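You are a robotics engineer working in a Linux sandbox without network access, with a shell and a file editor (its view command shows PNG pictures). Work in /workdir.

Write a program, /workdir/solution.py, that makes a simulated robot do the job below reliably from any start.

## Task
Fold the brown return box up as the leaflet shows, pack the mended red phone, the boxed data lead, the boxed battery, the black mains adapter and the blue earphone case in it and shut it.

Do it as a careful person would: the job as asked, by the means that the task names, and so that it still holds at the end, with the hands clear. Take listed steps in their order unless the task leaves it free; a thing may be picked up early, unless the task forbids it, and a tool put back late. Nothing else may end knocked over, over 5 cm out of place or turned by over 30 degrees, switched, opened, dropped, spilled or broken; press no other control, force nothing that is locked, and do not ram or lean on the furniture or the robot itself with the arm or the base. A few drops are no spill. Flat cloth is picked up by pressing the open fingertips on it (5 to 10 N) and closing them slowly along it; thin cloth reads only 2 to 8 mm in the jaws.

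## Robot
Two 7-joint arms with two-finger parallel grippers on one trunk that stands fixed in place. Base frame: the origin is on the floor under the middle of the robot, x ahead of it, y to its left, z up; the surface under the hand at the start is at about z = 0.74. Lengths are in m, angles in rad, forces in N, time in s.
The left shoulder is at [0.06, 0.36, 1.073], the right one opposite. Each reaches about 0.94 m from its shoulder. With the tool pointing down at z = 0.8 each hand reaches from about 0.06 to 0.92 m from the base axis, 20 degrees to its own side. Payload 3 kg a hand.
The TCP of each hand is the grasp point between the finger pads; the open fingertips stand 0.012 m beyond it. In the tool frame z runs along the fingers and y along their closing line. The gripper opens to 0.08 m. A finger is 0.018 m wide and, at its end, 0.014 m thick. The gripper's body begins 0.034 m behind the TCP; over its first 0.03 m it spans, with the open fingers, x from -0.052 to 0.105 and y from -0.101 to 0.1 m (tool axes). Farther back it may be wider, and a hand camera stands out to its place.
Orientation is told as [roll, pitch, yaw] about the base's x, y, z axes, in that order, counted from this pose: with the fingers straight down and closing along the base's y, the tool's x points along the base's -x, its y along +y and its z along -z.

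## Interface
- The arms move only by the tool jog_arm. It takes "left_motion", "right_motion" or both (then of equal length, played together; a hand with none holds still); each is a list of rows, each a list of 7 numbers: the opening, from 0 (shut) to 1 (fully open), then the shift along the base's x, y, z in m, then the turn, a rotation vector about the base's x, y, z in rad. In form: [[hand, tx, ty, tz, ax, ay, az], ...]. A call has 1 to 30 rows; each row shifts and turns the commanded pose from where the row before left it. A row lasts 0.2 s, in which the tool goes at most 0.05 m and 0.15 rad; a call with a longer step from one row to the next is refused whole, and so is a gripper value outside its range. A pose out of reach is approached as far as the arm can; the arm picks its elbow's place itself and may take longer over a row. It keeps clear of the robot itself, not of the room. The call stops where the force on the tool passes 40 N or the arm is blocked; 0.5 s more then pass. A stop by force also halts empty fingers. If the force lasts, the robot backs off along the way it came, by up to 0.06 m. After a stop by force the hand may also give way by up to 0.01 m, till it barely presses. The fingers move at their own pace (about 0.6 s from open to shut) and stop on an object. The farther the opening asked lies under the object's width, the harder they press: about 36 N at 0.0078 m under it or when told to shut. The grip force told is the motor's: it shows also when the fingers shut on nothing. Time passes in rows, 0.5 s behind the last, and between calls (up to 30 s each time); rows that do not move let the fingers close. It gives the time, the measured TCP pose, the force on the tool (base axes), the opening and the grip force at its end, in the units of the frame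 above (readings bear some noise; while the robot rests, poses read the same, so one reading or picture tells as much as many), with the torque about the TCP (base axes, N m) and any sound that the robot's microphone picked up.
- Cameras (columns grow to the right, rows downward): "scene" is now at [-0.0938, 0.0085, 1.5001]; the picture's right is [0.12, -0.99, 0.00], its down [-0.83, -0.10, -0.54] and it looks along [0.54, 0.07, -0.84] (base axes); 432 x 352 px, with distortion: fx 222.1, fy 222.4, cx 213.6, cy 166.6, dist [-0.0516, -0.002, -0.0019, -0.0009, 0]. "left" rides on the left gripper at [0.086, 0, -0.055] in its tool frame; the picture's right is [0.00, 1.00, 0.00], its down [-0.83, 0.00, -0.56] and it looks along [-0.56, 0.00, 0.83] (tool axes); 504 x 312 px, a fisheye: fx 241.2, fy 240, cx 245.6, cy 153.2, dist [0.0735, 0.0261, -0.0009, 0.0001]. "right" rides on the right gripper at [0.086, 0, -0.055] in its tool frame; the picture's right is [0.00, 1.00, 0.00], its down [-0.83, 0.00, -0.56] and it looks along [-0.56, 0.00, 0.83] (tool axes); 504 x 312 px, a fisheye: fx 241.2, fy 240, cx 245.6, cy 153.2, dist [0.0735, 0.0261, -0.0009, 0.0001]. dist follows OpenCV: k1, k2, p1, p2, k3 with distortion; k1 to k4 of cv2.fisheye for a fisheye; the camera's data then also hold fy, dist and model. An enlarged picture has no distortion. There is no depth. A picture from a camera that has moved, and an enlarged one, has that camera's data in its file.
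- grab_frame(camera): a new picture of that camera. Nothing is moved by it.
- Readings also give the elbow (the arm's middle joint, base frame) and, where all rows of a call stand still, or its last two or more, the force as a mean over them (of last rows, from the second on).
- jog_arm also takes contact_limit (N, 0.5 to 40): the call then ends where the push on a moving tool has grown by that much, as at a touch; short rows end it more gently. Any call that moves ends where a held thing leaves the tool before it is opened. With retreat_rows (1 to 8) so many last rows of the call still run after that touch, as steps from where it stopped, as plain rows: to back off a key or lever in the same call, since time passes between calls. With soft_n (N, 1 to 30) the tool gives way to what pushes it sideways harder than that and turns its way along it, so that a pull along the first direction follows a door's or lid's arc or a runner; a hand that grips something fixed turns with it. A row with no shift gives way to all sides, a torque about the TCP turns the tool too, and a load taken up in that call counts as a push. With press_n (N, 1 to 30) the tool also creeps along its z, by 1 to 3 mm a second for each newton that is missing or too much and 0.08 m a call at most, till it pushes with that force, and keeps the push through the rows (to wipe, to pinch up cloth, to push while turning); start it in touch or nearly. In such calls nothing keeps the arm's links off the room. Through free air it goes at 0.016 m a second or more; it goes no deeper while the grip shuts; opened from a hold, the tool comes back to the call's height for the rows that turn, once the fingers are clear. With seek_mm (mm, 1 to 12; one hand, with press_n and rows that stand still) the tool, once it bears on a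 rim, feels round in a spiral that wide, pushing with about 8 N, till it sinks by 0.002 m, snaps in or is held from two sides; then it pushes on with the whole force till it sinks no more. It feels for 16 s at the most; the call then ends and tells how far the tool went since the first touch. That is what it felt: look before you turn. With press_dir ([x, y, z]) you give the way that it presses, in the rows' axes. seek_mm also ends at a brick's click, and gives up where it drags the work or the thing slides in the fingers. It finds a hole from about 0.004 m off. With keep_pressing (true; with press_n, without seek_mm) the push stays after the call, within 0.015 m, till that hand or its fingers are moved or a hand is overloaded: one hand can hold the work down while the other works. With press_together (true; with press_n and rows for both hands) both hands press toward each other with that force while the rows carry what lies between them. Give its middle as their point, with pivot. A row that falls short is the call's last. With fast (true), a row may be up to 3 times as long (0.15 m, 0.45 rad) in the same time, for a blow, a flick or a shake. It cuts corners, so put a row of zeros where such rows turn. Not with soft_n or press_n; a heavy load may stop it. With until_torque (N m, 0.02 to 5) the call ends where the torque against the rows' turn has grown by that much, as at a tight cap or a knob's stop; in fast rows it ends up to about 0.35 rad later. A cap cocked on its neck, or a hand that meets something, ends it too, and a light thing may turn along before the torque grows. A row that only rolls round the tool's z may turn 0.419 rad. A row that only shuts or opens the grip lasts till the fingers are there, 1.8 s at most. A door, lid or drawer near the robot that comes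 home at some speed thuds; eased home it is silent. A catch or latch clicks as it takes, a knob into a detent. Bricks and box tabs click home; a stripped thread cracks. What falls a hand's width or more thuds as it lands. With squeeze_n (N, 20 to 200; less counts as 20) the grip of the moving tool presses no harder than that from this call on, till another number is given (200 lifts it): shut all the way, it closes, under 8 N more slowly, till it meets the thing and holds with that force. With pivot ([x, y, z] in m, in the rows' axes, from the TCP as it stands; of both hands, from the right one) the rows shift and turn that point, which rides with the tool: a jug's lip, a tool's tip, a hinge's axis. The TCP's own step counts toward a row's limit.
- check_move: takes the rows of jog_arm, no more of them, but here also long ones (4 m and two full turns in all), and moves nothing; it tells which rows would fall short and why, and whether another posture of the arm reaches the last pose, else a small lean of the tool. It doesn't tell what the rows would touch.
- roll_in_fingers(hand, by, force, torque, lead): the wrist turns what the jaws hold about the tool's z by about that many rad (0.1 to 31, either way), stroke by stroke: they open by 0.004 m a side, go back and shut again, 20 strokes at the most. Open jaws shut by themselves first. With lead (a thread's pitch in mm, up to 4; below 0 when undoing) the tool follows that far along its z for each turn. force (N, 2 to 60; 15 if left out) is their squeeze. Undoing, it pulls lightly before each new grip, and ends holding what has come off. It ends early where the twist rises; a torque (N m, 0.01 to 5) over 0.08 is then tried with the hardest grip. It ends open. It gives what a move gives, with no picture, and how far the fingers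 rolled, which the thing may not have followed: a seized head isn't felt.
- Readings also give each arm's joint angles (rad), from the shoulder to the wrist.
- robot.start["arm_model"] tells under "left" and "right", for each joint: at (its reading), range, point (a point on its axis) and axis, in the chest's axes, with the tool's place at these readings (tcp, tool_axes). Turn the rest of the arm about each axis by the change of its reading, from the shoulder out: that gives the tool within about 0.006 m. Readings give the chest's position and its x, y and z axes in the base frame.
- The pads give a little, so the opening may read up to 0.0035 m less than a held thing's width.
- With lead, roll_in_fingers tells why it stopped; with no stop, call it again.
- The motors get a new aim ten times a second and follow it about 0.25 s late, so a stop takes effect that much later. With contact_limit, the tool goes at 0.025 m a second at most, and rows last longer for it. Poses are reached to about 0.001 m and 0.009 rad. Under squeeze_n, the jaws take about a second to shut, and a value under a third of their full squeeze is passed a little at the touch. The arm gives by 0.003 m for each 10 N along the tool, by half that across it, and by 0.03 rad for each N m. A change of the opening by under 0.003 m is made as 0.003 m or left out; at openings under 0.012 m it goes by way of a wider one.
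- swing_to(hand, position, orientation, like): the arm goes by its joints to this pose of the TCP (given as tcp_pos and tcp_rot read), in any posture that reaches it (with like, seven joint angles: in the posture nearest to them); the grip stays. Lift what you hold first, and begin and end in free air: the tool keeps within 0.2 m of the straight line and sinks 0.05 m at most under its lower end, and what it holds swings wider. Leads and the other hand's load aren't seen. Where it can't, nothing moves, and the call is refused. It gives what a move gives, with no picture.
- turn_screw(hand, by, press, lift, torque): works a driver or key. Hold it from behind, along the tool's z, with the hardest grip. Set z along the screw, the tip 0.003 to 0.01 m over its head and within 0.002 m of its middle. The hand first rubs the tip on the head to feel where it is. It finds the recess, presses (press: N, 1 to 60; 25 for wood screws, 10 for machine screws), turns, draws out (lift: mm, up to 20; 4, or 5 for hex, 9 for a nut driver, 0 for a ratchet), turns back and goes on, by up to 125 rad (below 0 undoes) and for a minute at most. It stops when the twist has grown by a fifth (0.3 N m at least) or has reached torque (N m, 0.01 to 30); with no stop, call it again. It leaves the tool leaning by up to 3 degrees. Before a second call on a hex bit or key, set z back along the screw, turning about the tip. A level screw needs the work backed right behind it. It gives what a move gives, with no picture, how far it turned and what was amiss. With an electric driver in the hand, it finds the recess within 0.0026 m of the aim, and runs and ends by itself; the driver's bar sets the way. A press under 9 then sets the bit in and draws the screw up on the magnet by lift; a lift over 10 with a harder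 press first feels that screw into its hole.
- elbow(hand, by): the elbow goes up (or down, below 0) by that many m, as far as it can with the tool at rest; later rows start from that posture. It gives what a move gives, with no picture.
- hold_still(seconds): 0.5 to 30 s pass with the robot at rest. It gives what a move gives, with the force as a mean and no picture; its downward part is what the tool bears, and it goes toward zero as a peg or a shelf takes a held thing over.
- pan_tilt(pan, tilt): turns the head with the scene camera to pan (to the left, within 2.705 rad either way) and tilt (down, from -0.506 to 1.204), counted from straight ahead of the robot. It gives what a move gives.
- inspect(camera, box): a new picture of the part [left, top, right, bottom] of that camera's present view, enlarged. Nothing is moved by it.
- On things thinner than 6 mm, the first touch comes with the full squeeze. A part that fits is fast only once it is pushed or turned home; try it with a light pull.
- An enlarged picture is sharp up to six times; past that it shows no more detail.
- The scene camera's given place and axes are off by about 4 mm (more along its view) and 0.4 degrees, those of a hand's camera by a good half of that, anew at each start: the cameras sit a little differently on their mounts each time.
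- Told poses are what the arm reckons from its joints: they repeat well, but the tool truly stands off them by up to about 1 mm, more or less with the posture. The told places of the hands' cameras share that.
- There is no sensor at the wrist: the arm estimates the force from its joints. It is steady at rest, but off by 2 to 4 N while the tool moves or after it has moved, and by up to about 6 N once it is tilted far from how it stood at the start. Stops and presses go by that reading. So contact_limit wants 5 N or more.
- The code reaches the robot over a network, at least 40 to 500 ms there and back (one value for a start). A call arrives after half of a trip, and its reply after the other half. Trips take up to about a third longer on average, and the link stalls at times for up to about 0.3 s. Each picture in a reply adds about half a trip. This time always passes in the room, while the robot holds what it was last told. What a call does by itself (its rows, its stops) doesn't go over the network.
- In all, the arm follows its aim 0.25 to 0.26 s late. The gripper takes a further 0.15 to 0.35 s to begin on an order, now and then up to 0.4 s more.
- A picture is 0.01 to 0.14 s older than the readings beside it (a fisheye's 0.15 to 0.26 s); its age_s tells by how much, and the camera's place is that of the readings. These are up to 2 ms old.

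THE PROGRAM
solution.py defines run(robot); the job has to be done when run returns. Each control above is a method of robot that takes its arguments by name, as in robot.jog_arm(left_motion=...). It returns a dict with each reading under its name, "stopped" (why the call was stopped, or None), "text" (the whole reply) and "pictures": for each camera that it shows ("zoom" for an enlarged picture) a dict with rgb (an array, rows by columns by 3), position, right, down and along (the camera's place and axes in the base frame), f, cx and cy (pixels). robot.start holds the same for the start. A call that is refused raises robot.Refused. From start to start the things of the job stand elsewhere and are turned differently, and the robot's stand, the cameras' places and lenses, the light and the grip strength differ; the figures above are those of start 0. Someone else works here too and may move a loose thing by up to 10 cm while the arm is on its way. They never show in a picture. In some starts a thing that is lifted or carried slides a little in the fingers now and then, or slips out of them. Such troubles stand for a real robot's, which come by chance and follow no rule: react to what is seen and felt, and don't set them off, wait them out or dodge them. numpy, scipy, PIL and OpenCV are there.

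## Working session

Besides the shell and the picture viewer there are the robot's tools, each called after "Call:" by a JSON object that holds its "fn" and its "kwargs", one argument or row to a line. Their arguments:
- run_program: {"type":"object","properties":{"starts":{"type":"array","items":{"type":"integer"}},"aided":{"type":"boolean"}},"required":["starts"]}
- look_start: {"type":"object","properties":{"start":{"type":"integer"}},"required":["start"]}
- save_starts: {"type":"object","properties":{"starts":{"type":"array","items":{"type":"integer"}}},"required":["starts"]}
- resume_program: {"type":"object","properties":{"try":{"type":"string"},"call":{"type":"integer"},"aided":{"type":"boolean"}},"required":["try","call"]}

Start 0 reads:
clock: 0.0
left_tcp_pos: [0.6783, 0.1418, 1.0492]
left_tcp_rot: [0.0, 0.002, 0.002]
left_force: [0.0, 0.0, 0.0]
left_ft_torque: [0.0, 0.0, 0.0]
left_width: 0.08
left_grasp_force: 0.1
left_joint angles: [0.232, 0.347, 0.124, 1.658, -0.045, 1.14, 0.37]
left_elbow: [0.2371, 0.3079, 1.3419]
right_tcp_pos: [0.4661, -0.2706, 1.0125]
right_tcp_rot: [-0.002, 0.0, 0.002]
right_force: [0.0, 0.0, 0.0]
right_ft_torque: [0.0, 0.0, 0.0]
right_width: 0.08
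right_grasp_force: 0.1
right_joint angles: [0.108, -0.323, 0.108, 2.578, 0.042, 0.885, 0.183]
right_elbow: [0.0371, -0.354, 1.399]
chest position: [0.0, -0.0, 1.0729]
chest axes: [[1.0, 0.0004, 0.0], [-0.0004, 1.0, 0.0], [0.0, 0.0, 1.0]]
head pan, tilt: [0.12, 0.995]
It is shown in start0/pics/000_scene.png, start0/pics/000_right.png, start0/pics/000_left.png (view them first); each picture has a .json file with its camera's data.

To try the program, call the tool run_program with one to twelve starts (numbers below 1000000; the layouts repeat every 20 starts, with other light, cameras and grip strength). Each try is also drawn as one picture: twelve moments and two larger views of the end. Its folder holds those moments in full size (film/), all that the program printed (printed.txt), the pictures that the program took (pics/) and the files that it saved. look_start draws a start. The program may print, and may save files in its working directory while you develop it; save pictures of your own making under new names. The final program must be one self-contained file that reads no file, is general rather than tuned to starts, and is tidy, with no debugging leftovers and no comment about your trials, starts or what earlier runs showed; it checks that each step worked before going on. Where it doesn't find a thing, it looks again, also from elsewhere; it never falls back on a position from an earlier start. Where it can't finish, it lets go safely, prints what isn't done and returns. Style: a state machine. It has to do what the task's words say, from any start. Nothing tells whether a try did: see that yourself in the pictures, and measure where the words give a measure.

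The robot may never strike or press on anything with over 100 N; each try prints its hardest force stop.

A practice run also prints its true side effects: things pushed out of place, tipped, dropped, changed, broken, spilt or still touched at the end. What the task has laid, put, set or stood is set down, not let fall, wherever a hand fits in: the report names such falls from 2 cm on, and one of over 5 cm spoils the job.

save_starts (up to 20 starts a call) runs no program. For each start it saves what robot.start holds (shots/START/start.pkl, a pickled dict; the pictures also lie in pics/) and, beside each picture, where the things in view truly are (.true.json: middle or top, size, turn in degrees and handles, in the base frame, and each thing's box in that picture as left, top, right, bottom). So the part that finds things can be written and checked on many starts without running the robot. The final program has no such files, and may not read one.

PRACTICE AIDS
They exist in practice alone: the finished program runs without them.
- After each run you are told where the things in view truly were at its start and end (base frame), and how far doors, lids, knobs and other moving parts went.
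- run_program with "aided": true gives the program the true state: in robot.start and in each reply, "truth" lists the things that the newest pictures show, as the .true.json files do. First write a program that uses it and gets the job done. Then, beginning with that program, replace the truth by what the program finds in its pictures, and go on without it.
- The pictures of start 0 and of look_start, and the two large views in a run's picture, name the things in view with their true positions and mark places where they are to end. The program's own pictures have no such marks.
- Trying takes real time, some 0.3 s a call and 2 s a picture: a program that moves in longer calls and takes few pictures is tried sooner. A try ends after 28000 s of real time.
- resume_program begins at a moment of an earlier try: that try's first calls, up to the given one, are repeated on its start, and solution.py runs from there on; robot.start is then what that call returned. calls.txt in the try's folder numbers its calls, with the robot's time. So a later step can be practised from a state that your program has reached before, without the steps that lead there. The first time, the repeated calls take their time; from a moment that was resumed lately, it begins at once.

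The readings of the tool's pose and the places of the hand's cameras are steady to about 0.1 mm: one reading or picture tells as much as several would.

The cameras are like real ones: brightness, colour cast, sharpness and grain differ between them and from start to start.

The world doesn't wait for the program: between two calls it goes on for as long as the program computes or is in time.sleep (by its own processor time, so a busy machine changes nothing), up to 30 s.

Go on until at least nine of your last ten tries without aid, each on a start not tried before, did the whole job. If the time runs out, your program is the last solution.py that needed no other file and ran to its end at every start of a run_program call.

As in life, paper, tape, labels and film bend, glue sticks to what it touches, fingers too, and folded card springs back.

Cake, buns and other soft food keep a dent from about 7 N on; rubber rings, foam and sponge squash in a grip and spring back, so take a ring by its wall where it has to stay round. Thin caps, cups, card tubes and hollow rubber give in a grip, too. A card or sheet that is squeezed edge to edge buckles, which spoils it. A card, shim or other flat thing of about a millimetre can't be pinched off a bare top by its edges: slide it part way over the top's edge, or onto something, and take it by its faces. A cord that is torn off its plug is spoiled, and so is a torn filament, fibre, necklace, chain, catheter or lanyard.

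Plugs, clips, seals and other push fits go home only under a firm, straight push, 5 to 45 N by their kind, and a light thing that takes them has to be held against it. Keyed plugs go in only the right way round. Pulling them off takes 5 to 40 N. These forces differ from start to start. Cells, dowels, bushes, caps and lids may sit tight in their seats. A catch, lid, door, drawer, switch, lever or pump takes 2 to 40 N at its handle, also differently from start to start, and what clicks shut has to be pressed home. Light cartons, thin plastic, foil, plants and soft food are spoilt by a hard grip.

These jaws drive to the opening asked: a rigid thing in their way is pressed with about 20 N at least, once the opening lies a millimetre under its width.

```bash
cd /workdir; ls -laR . | head -50; for f in start0/pics/*.json; do echo $f; cat $f; echo; done; nproc; free -g; python3 -V; pip list 2>/dev/null
```

```text
.:
total 16
drwxr-xr-x  4 agent agent 4096 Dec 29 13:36 .
drwxr-xr-x 22 root  root  4096 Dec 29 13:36 ..
drwxr-xr-x  2 agent agent 4096 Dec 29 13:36 pics
drwxr-xr-x  3 agent agent 4096 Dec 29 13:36 start0

./pics:
total 8
drwxr-xr-x 2 agent agent 4096 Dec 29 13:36 .
drwxr-xr-x 4 agent agent 4096 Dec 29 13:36 ..

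./start0:
total 12
drwxr-xr-x 3 agent agent 4096 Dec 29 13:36 .
drwxr-xr-x 4 agent agent 4096 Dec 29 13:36 ..
drwxr-xr-x 2 agent agent 4096 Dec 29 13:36 pics

./start0/pics:
total 696
drwxr-xr-x 2 agent agent   4096 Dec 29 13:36 .
drwxr-xr-x 3 agent agent   4096 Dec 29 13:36 ..
-rw-r--r-- 1 agent agent    272 Jan  1  1970 000_left.json
-rw-r--r-- 1 agent agent 213001 Jan  1  1970 000_left.png
-rw-r--r-- 1 agent agent    271 Jan  1  1970 000_right.json
-rw-r--r-- 1 agent agent 244108 Jan  1  1970 000_right.png
-rw-r--r-- 1 agent agent    279 Jan  1  1970 000_scene.json
-rw-r--r-- 1 agent agent 228351 Jan  1  1970 000_scene.png
start0/pics/000_left.json
{"position": [0.5925, 0.1414, 1.1033], "right": [-0.0021, 1.0, -0.0012], "down": [0.8276, 0.0023, 0.5613], "along": [0.5613, 0.0001, -0.8276], "f": 241.2, "cx": 245.6, "cy": 153.2, "fy": 240.0, "dist": [0.0735, 0.0261, -0.0009, 0.0001], "model": "fisheye", "age_s": 0.216}
start0/pics/000_right.json
{"position": [0.3799, -0.2702, 1.0666], "right": [-0.002, 1.0, -0.0019], "down": [0.827, 0.0028, 0.5621], "along": [0.5621, -0.0004, -0.827], "f": 241.2, "cx": 245.6, "cy": 153.2, "fy": 240.0, "dist": [0.0735, 0.0261, -0.0009, 0.0001], "model": "fisheye", "age_s": 0.218}
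start0/pics/000_scene.json
{"position": [-0.0938, 0.0085, 1.5001], "right": [0.1201, -0.9928, 0.0], "down": [-0.8327, -0.1007, -0.5446], "along": [0.5406, 0.0654, -0.8387], "f": 222.1, "cx": 213.6, "cy": 166.6, "fy": 222.4, "dist": [-0.0516, -0.002, -0.0019, -0.0009, 0], "model": "radial", "age_s": 0.022}
2
               total        used        free      shared  buff/cache   available
Mem:               3           0           3           0           0           3
Swap:              0           0           0
Python 3.13.15
```

View /workdir/start0/pics/000_scene.png

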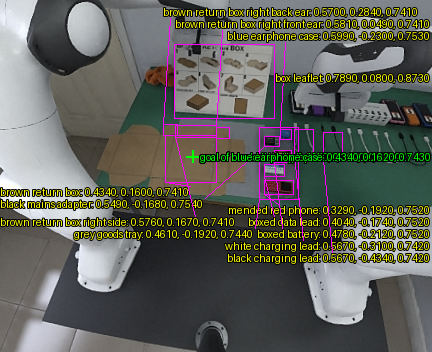

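View /workdir/start0/pics/000_right.png

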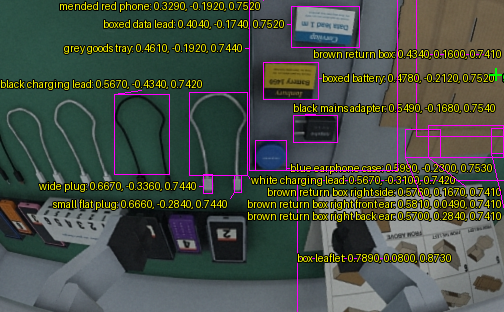

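View /workdir/start0/pics/000_left.png

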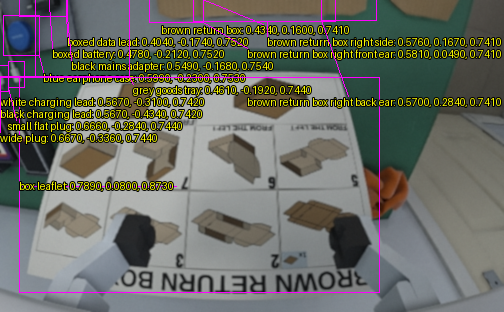

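Call:
{"fn": "save_starts", "kwargs": {
  "starts": [0,1,2,3,4,5,6,7,8,9,10,11,12,13,14,15,16,17,18,19]
}}

```text
shots/0: start.pkl, pics/000_scene.true.json, pics/000_right.true.json, pics/000_left.true.json
shots/1: start.pkl, pics/000_scene.true.json, pics/000_right.true.json, pics/000_left.true.json
shots/2: start.pkl, pics/000_scene.true.json, pics/000_right.true.json, pics/000_left.true.json
shots/3: start.pkl, pics/000_scene.true.json, pics/000_right.true.json, pics/000_left.true.json
shots/4: start.pkl, pics/000_scene.true.json, pics/000_right.true.json, pics/000_left.true.json
shots/5: start.pkl, pics/000_scene.true.json, pics/000_right.true.json, pics/000_left.true.json
shots/6: start.pkl, pics/000_scene.true.json, pics/000_right.true.json, pics/000_left.true.json
shots/7: start.pkl, pics/000_scene.true.json, pics/000_right.true.json, pics/000_left.true.json
shots/8: start.pkl, pics/000_scene.true.json, pics/000_right.true.json, pics/000_left.true.json
shots/9: start.pkl, pics/000_scene.true.json, pics/000_right.true.json, pics/000_left.true.json
shots/10: start.pkl, pics/000_scene.true.json, pics/000_right.true.json, pics/000_left.true.json
shots/11: start.pkl, pics/000_scene.true.json, pics/000_right.true.json, pics/000_left.true.json
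shots/12: start.pkl, pics/000_scene.true.json, pics/000_right.true.json, pics/000_left.true.json
shots/13: start.pkl, pics/000_scene.true.json, pics/000_right.true.json, pics/000_left.true.json
shots/14: start.pkl, pics/000_scene.true.json, pics/000_right.true.json, pics/000_left.true.json
shots/15: start.pkl, pics/000_scene.true.json, pics/000_right.true.json, pics/000_left.true.json
shots/16: start.pkl, pics/000_scene.true.json, pics/000_right.true.json, pics/000_left.true.json
shots/17: start.pkl, pics/000_scene.true.json, pics/000_right.true.json, pics/000_left.true.json
shots/18: start.pkl, pics/000_scene.true.json, pics/000_right.true.json, pics/000_left.true.json
shots/19: start.pkl, pics/000_scene.true.json, pics/000_right.true.json, pics/000_left.true.json
```

```bash
cd /workdir; ls -R shots | head -40; cat shots/0/pics/*scene.true.json; python3 -c "
import numpy, scipy, cv2, PIL; print(numpy.__version__, scipy.__version__, cv2.__version__, PIL.__version__)"; python3 -c "import matplotlib"; python3 -c "import mujoco"
```

```text
shots:
0
1
10
11
12
13
14
15
16
17
18
19
2
3
4
5
6
7
8
9

shots/0:
pics
start.pkl

shots/0/pics:
000_left.json
000_left.png
000_left.true.json
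000_right.json
000_right.png
000_right.true.json
000_scene.json
000_scene.png
000_scene.true.json

shots/1:
pics
start.pkl
{"time_s": 0.0, "things": [{"name": "brown return box", "centre": [0.434, 0.16, 0.741], "size": [0.223, 0.183, 0.003], "yaw": 3.0, "tilt": 0, "foot_top_z": [0.74, 0.743], "box": [165, 135, 216, 182]}, {"name": "mended red phone", "centre": [0.329, -0.192, 0.752], "size": [0.102, 0.043, 0.016], "yaw": -90.0, "tilt": 0, "foot_top_z": [0.744, 0.76], "box": [264, 180, 293, 194]}, {"name": "brown return box inside", "top": [0.434, 0.162, 0.743], "size": [0.196, 0.146], "yaw": 3.0}, {"name": "boxed data lead", "centre": [0.404, -0.174, 0.752], "size": [0.072, 0.042, 0.017], "yaw": -90.0, "tilt": 0, "foot_top_z": [0.744, 0.761], "box": [264, 164, 284, 176]}, {"name": "boxed battery", "centre": [0.478, -0.212, 0.752], "size": [0.066, 0.046, 0.016], "yaw": -90.0, "tilt": 0, "foot_top_z": [0.744, 0.76], "box": [274, 150, 291, 162]}, {"name": "black mains adapter", "centre": [0.549, -0.168, 0.754], "size": [0.06, 0.036, 0.02], "yaw": -90.0, "tilt": 0, "foot_top_z": [0.744, 0.764], "box": [264, 136, 279, 146]}, {"name": "blue earphone case", "centre": [0.599, -0.23, 0.753], "size": [0.048, 0.048, 0.018], "yaw": -90.0, "tilt": 0, "foot_top_z": [0.744, 0.762], "box": [280, 129, 291, 139]}, {"name": "box leaflet", "centre": [0.789, 0.08, 0.873], "size": [0.42, 0.193, 0.265], "yaw": -89.0, "tilt": 0, "foot_top_z": [0.74, 1.005], "box": [174, 44, 274, 118]}, {"name": "grey goods tray", "centre": [0.461, -0.192, 0.744], "size": [0.14, 0.34, 0.009], "yaw": -90.0, "tilt": 0, "foot_top_z": [0.74, 0.749], "box": [259, 127, 298, 199]}, {"name": "white charging lead", "centre": [0.567, -0.31, 0.742], "corners": [[0.511, -0.287, 0.742], [0.514, -0.337, 0.742], [0.647, -0.336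, 0.744], [0.647, -0.284, 0.744]], "top_z": 0.744, "box": [294, 129, 313, 155]}, {"name": "brown return box right side", "centre": [0.576, 0.167, 0.741], "moves": "turns", "axis": [0.05, -1.0, 0.0], "pivot": [0.545, 0.165, 0.741], "now": 0.0, "shut_open": [90.0, 0.0], "box": [175, 125, 216, 137]}, {"name": "black charging lead", "centre": [0.567, -0.434, 0.742], "corners": [[0.512, -0.411, 0.742], [0.514, -0.461, 0.742], [0.647, -0.46, 0.744], [0.647, -0.408, 0.744]], "top_z": 0.744, "box": [323, 132, 342, 159]}, {"name": "brown return box right front ear", "centre": [0.581, 0.049, 0.741], "handles": [[0.578, 0.026, 0.741]], "moves": "turns", "axis": [-1.0, -0.05, 0.0], "pivot": [0.581, 0.079, 0.741], "now": -0.0, "shut_open": [90.0, 0.0], "box": [216, 127, 229, 138]}, {"name": "small flat plug", "centre": [0.666, -0.284, 0.744], "size": [0.012, 0.008, 0.042], "yaw": -90.0, "tilt": 90, "foot_top_z": [0.74, 0.748]}, {"name": "wide plug", "centre": [0.667, -0.336, 0.744], "size": [0.016, 0.009, 0.044], "yaw": -90.0, "tilt": 90, "foot_top_z": [0.74, 0.749]}, {"name": "brown return box right back ear", "centre": [0.57, 0.284, 0.741], "handles": [[0.565, 0.306, 0.741]], "moves": "turns", "axis": [1.0, 0.05, 0.0], "pivot": [0.573, 0.255, 0.741], "now": 0.0, "shut_open": [90.0, 0.0], "box": [163, 124, 177, 135]}]}2.3.5 1.16.1 4.12.0 12.3.0Traceback (most recent call last):
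  File "<string>", line 1, in <module>
    import matplotlib
ModuleNotFoundError: No module named 'matplotlib'
```

```bash
cd /workdir; python3 -c "import mujoco; print(mujoco.__version__)"; python3 - <<'E'
import pickle, json
s=pickle.load(open('shots/0/start.pkl','rb'))
for k,v in s.items():
    if k=='pictures':
        for c,p in v.items(): print(c,{a:(b if a!='rgb' else b.shape) for a,b in p.items()})
    else: print(k,':',v)
E
python3 - <<'E'
import json
for c in ['left','right']:
    d=json.load(open(f'/workdir/shots/0/pics/000_{c}.true.json'))
    for t in d['things']: print(c,t)
E
```

```text
3.10.0
stopped : None
text : clock: 0.0
left_tcp_pos: [0.6783, 0.1418, 1.0492]
left_tcp_rot: [0.0, 0.002, 0.002]
left_force: [0.0, 0.0, 0.0]
left_ft_torque: [0.0, 0.0, 0.0]
left_width: 0.08
left_grasp_force: 0.1
left_joint angles: [0.232, 0.347, 0.124, 1.658, -0.045, 1.14, 0.37]
left_elbow: [0.2371, 0.3079, 1.3419]
right_tcp_pos: [0.4661, -0.2706, 1.0125]
right_tcp_rot: [-0.002, 0.0, 0.002]
right_force: [0.0, 0.0, 0.0]
right_ft_torque: [0.0, 0.0, 0.0]
right_width: 0.08
right_grasp_force: 0.1
right_joint angles: [0.108, -0.323, 0.108, 2.578, 0.042, 0.885, 0.183]
right_elbow: [0.0371, -0.354, 1.399]
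chest position: [0.0, -0.0, 1.0729]
chest axes: [[1.0, 0.0004, 0.0], [-0.0004, 1.0, 0.0], [0.0, 0.0, 1.0]]
head pan, tilt: [0.12, 0.995]
clock : 0.0
left_tcp_pos : [0.6783, 0.1418, 1.0492]
left_tcp_rot : [0.0, 0.002, 0.002]
left_force : [0.0, 0.0, 0.0]
left_ft_torque : [0.0, 0.0, 0.0]
left_width : 0.08
left_grasp_force : 0.1
left_joint angles : [0.232, 0.347, 0.124, 1.658, -0.045, 1.14, 0.37]
left_elbow : [0.2371, 0.3079, 1.3419]
right_tcp_pos : [0.4661, -0.2706, 1.0125]
right_tcp_rot : [-0.002, 0.0, 0.002]
right_force : [0.0, 0.0, 0.0]
right_ft_torque : [0.0, 0.0, 0.0]
right_width : 0.08
right_grasp_force : 0.1
right_joint angles : [0.108, -0.323, 0.108, 2.578, 0.042, 0.885, 0.183]
right_elbow : [0.0371, -0.354, 1.399]
chest position : [0.0, -0.0, 1.0729]
chest axes : [[1.0, 0.0004, 0.0], [-0.0004, 1.0, 0.0], [0.0, 0.0, 1.0]]
head pan, tilt : [0.12, 0.995]
scene {'position': array([-0.0938,  0.0085,  1.5001]), 'right': array([ 0.1201, -0.9928,  0.    ]), 'down': array([-0.8327, -0.1007, -0.5446]), 'along': array([ 0.5406,  0.0654, -0.8387]), 'f': 222.1, 'cx': 213.6, 'cy': 166.6, 'fy': 222.4, 'dist': array([-0.0516, -0.002 , -0.0019, -0.0009,  0.    ]), 'model': 'radial', 'age_s': 0.022, 'rgb': (352, 432, 3)}
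right {'position': array([ 0.3799, -0.2702,  1.0666]), 'right': array([-0.002 ,  1.    , -0.0019]), 'down': array([0.827 , 0.0028, 0.5621]), 'along': array([ 5.621e-01, -4.000e-04, -8.270e-01]), 'f': 241.2, 'cx': 245.6, 'cy': 153.2, 'fy': 240.0, 'dist': array([ 0.0735,  0.0261, -0.0009,  0.0001]), 'model': 'fisheye', 'age_s': 0.218, 'rgb': (312, 504, 3)}
left {'position': array([0.5925, 0.1414, 1.1033]), 'right': array([-0.0021,  1.    , -0.0012]), 'down': array([0.8276, 0.0023, 0.5613]), 'along': array([ 5.613e-01,  1.000e-04, -8.276e-01]), 'f': 241.2, 'cx': 245.6, 'cy': 153.2, 'fy': 240.0, 'dist': array([ 0.0735,  0.0261, -0.0009,  0.0001]), 'model': 'fisheye', 'age_s': 0.216, 'rgb': (312, 504, 3)}
arm_model : {'left': {'at': [0.23265, 0.34767, 0.12339, 1.65806, -0.04538, 1.13935, 0.36914], 'range': [[-2.86234, 2.86234], [-1.72788, 1.72788], [-2.86234, 2.86234], [0.10472, 3.03687], [-2.86234, 2.86234], [-0.57596, 3.12414], [-3.64774, 2.07694]], 'point': [[0.06, 0.36, 0.0], [0.06, 0.36, 0.0], [0.1648, 0.3352, 0.2971], [0.2373, 0.3075, 0.2692], [0.5963, 0.1732, 0.1832], [0.5963, 0.1732, 0.1832], [0.6783, 0.1415, 0.0761]], 'axis': [[0.0, 0.0, -1.0], [0.2305, 0.9731, 0.0], [-0.3316, 0.0786, -0.9401], [0.3414, 0.939, -0.042], [-0.8472, 0.3268, 0.4188], [0.3595, 0.9332, -0.0008], [0.0009, 0.0005, 1.0]], 'slides': [False, False, False, False, False, False, False], 'tcp': [0.6782, 0.1415, -0.0239], 'tool_axes': [[-1.0, -0.0015, 0.0009], [-0.0015, 1.0, -0.0005], [-0.0009, -0.0005, -1.0]]}, 'right': {'at': [0.10804, -0.32376, 0.10821, 2.57855, 0.04259, 0.88541, 0.18256], 'range': [[-2.86234, 2.86234], [-1.72788, 1.72788], [-2.86234, 2.86234], [0.10472, 3.03687], [-2.86234, 2.86234], [-0.57596, 3.12414], [-3.64774, 2.07694]], 'point': [[0.06, -0.36, 0.0], [0.06, -0.36, 0.0], [-0.0399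, -0.3708, 0.2996], [0.0364, -0.3536, 0.3257], [0.3794, -0.2865, 0.1464], [0.3794, -0.2865, 0.1464], [0.466, -0.2706, 0.0394]], 'axis': [[0.0, 0.0, 1.0], [-0.1079, 0.9942, 0.0], [-0.3162, -0.0343, 0.9481], [-0.209, 0.9773, -0.0343], [0.7613, 0.1406, -0.6329], [-0.1828, 0.9832, -0.0014], [0.0003, -0.0014, -1.0]], 'slides': [False, False, False, False, False, False, False], 'tcp': [0.466, -0.2707, -0.0606], 'tool_axes': [[-1.0, -0.0013, -0.0003], [-0.0013, 1.0, -0.0014], [0.0003, -0.0014, -1.0]]}}
left {'name': 'brown return box', 'centre': [0.434, 0.16, 0.741], 'size': [0.223, 0.183, 0.003], 'yaw': 3.0, 'tilt': 0, 'foot_top_z': [0.74, 0.743], 'box': [161, -153, 365, -18]}
left {'name': 'mended red phone', 'centre': [0.329, -0.192, 0.752], 'size': [0.102, 0.043, 0.016], 'yaw': -90.0, 'tilt': 0, 'foot_top_z': [0.744, 0.76]}
left {'name': 'brown return box inside', 'top': [0.434, 0.162, 0.743], 'size': [0.196, 0.146], 'yaw': 3.0}
left {'name': 'boxed data lead', 'centre': [0.404, -0.174, 0.752], 'size': [0.072, 0.042, 0.017], 'yaw': -90.0, 'tilt': 0, 'foot_top_z': [0.744, 0.761], 'box': [-17, -126, 63, -63]}
left {'name': 'boxed battery', 'centre': [0.478, -0.212, 0.752], 'size': [0.066, 0.046, 0.016], 'yaw': -90.0, 'tilt': 0, 'foot_top_z': [0.744, 0.76], 'box': [-23, -74, 48, -11]}
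left {'name': 'black mains adapter', 'centre': [0.549, -0.168, 0.754], 'size': [0.06, 0.036, 0.02], 'yaw': -90.0, 'tilt': 0, 'foot_top_z': [0.744, 0.764], 'box': [19, -23, 67, 16]}
left {'name': 'blue earphone case', 'centre': [0.599, -0.23, 0.753], 'size': [0.048, 0.048, 0.018], 'yaw': -90.0, 'tilt': 0, 'foot_top_z': [0.744, 0.762], 'box': [3, 15, 39, 55]}
left {'name': 'box leaflet', 'centre': [0.789, 0.08, 0.873], 'size': [0.42, 0.193, 0.265], 'yaw': -89.0, 'tilt': 0, 'foot_top_z': [0.74, 1.005], 'box': [19, 77, 379, 292]}
left {'name': 'grey goods tray', 'centre': [0.461, -0.192, 0.744], 'size': [0.14, 0.34, 0.009], 'yaw': -90.0, 'tilt': 0, 'foot_top_z': [0.74, 0.749], 'box': [-60, -144, 129, 76]}
left {'name': 'white charging lead', 'centre': [0.567, -0.31, 0.742], 'corners': [[0.511, -0.287, 0.742], [0.514, -0.337, 0.742], [0.647, -0.336, 0.744], [0.647, -0.284, 0.744]], 'top_z': 0.744, 'box': [-44, -34, 35, 77]}
left {'name': 'brown return box right side', 'centre': [0.576, 0.167, 0.741], 'moves': 'turns', 'axis': [0.05, -1.0, 0.0], 'pivot': [0.545, 0.165, 0.741], 'now': 0.0, 'shut_open': [90.0, 0.0], 'box': [193, -32, 335, 21]}
left {'name': 'black charging lead', 'centre': [0.567, -0.434, 0.742], 'corners': [[0.512, -0.411, 0.742], [0.514, -0.461, 0.742], [0.647, -0.46, 0.744], [0.647, -0.408, 0.744]], 'top_z': 0.744, 'box': [-61, -7, -9, 81]}
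left {'name': 'brown return box right front ear', 'centre': [0.581, 0.049, 0.741], 'handles': [[0.578, 0.026, 0.741]], 'moves': 'turns', 'axis': [-1.0, -0.05, 0.0], 'pivot': [0.581, 0.079, 0.741], 'now': -0.0, 'shut_open': [90.0, 0.0], 'box': [149, -25, 203, 22]}
left {'name': 'small flat plug', 'centre': [0.666, -0.284, 0.744], 'size': [0.012, 0.008, 0.042], 'yaw': -90.0, 'tilt': 90, 'foot_top_z': [0.74, 0.748], 'box': [8, 61, 24, 87]}
left {'name': 'wide plug', 'centre': [0.667, -0.336, 0.744], 'size': [0.016, 0.009, 0.044], 'yaw': -90.0, 'tilt': 90, 'foot_top_z': [0.74, 0.749], 'box': [-10, 65, 8, 91]}
left {'name': 'brown return box right back ear', 'centre': [0.57, 0.284, 0.741], 'handles': [[0.565, 0.306, 0.741]], 'moves': 'turns', 'axis': [1.0, 0.05, 0.0], 'pivot': [0.573, 0.255, 0.741], 'now': 0.0, 'shut_open': [90.0, 0.0], 'box': [321, -29, 376, 20]}
right {'name': 'brown return box', 'centre': [0.434, 0.16, 0.741], 'size': [0.223, 0.183, 0.003], 'yaw': 3.0, 'tilt': 0, 'foot_top_z': [0.74, 0.743], 'box': [416, -27, 556, 136]}
right {'name': 'mended red phone', 'centre': [0.329, -0.192, 0.752], 'size': [0.102, 0.043, 0.016], 'yaw': -90.0, 'tilt': 0, 'foot_top_z': [0.744, 0.76], 'box': [267, -63, 366, -13]}
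right {'name': 'brown return box inside', 'top': [0.434, 0.162, 0.743], 'size': [0.196, 0.146], 'yaw': 3.0}
right {'name': 'boxed data lead', 'centre': [0.404, -0.174, 0.752], 'size': [0.072, 0.042, 0.017], 'yaw': -90.0, 'tilt': 0, 'foot_top_z': [0.744, 0.761], 'box': [291, 6, 359, 47]}
right {'name': 'boxed battery', 'centre': [0.478, -0.212, 0.752], 'size': [0.066, 0.046, 0.016], 'yaw': -90.0, 'tilt': 0, 'foot_top_z': [0.744, 0.76], 'box': [263, 62, 318, 99]}
right {'name': 'black mains adapter', 'centre': [0.549, -0.168, 0.754], 'size': [0.06, 0.036, 0.02], 'yaw': -90.0, 'tilt': 0, 'foot_top_z': [0.744, 0.764], 'box': [293, 115, 337, 142]}
right {'name': 'blue earphone case', 'centre': [0.599, -0.23, 0.753], 'size': [0.048, 0.048, 0.018], 'yaw': -90.0, 'tilt': 0, 'foot_top_z': [0.744, 0.762], 'box': [255, 140, 286, 170]}
right {'name': 'box leaflet', 'centre': [0.789, 0.08, 0.873], 'size': [0.42, 0.193, 0.265], 'yaw': -89.0, 'tilt': 0, 'foot_top_z': [0.74, 1.005], 'box': [297, 180, 524, 337]}
right {'name': 'grey goods tray', 'centre': [0.461, -0.192, 0.744], 'size': [0.14, 0.34, 0.009], 'yaw': -90.0, 'tilt': 0, 'foot_top_z': [0.74, 0.749], 'box': [249, -75, 397, 170]}
right {'name': 'white charging lead', 'centre': [0.567, -0.31, 0.742], 'corners': [[0.511, -0.287, 0.742], [0.514, -0.337, 0.742], [0.647, -0.336, 0.744], [0.647, -0.284, 0.744]], 'top_z': 0.744, 'box': [189, 92, 247, 175]}
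right {'name': 'brown return box right side', 'centre': [0.576, 0.167, 0.741], 'moves': 'turns', 'axis': [0.05, -1.0, 0.0], 'pivot': [0.545, 0.165, 0.741], 'now': 0.0, 'shut_open': [90.0, 0.0], 'box': [428, 125, 503, 157]}
right {'name': 'black charging lead', 'centre': [0.567, -0.434, 0.742], 'corners': [[0.512, -0.411, 0.742], [0.514, -0.461, 0.742], [0.647, -0.46, 0.744], [0.647, -0.408, 0.744]], 'top_z': 0.744, 'box': [114, 94, 169, 174]}
right {'name': 'brown return box right front ear', 'centre': [0.581, 0.049, 0.741], 'handles': [[0.578, 0.026, 0.741]], 'moves': 'turns', 'axis': [-1.0, -0.05, 0.0], 'pivot': [0.581, 0.079, 0.741], 'now': -0.0, 'shut_open': [90.0, 0.0], 'box': [405, 129, 440, 157]}
right {'name': 'small flat plug', 'centre': [0.666, -0.284, 0.744], 'size': [0.012, 0.008, 0.042], 'yaw': -90.0, 'tilt': 90, 'foot_top_z': [0.74, 0.748], 'box': [234, 175, 241, 192]}
right {'name': 'wide plug', 'centre': [0.667, -0.336, 0.744], 'size': [0.016, 0.009, 0.044], 'yaw': -90.0, 'tilt': 90, 'foot_top_z': [0.74, 0.749], 'box': [203, 174, 212, 193]}
right {'name': 'brown return box right back ear', 'centre': [0.57, 0.284, 0.741], 'handles': [[0.565, 0.306, 0.741]], 'moves': 'turns', 'axis': [1.0, 0.05, 0.0], 'pivot': [0.573, 0.255, 0.741], 'now': 0.0, 'shut_open': [90.0, 0.0], 'box': [491, 128, 519, 153]}
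```

```bash
cd /workdir; mkdir -p v; python3 - <<'E'
from PIL import Image
ims=[Image.open(f'shots/{i}/pics/000_scene.png') for i in range(20)]
w,h=ims[0].size
for k in range(2):
    M=Image.new('RGB',(w*4,h*3))
    for j,im in enumerate(ims[k*10:k*10+10]):
        M.paste(im,((j%4)*w,(j//4)*h))
    M.save(f'v/scenes{k}.png')
ims[0].resize((w*3,h*3),Image.LANCZOS).save('v/s0.png')
E
```

```text
(no output)
```

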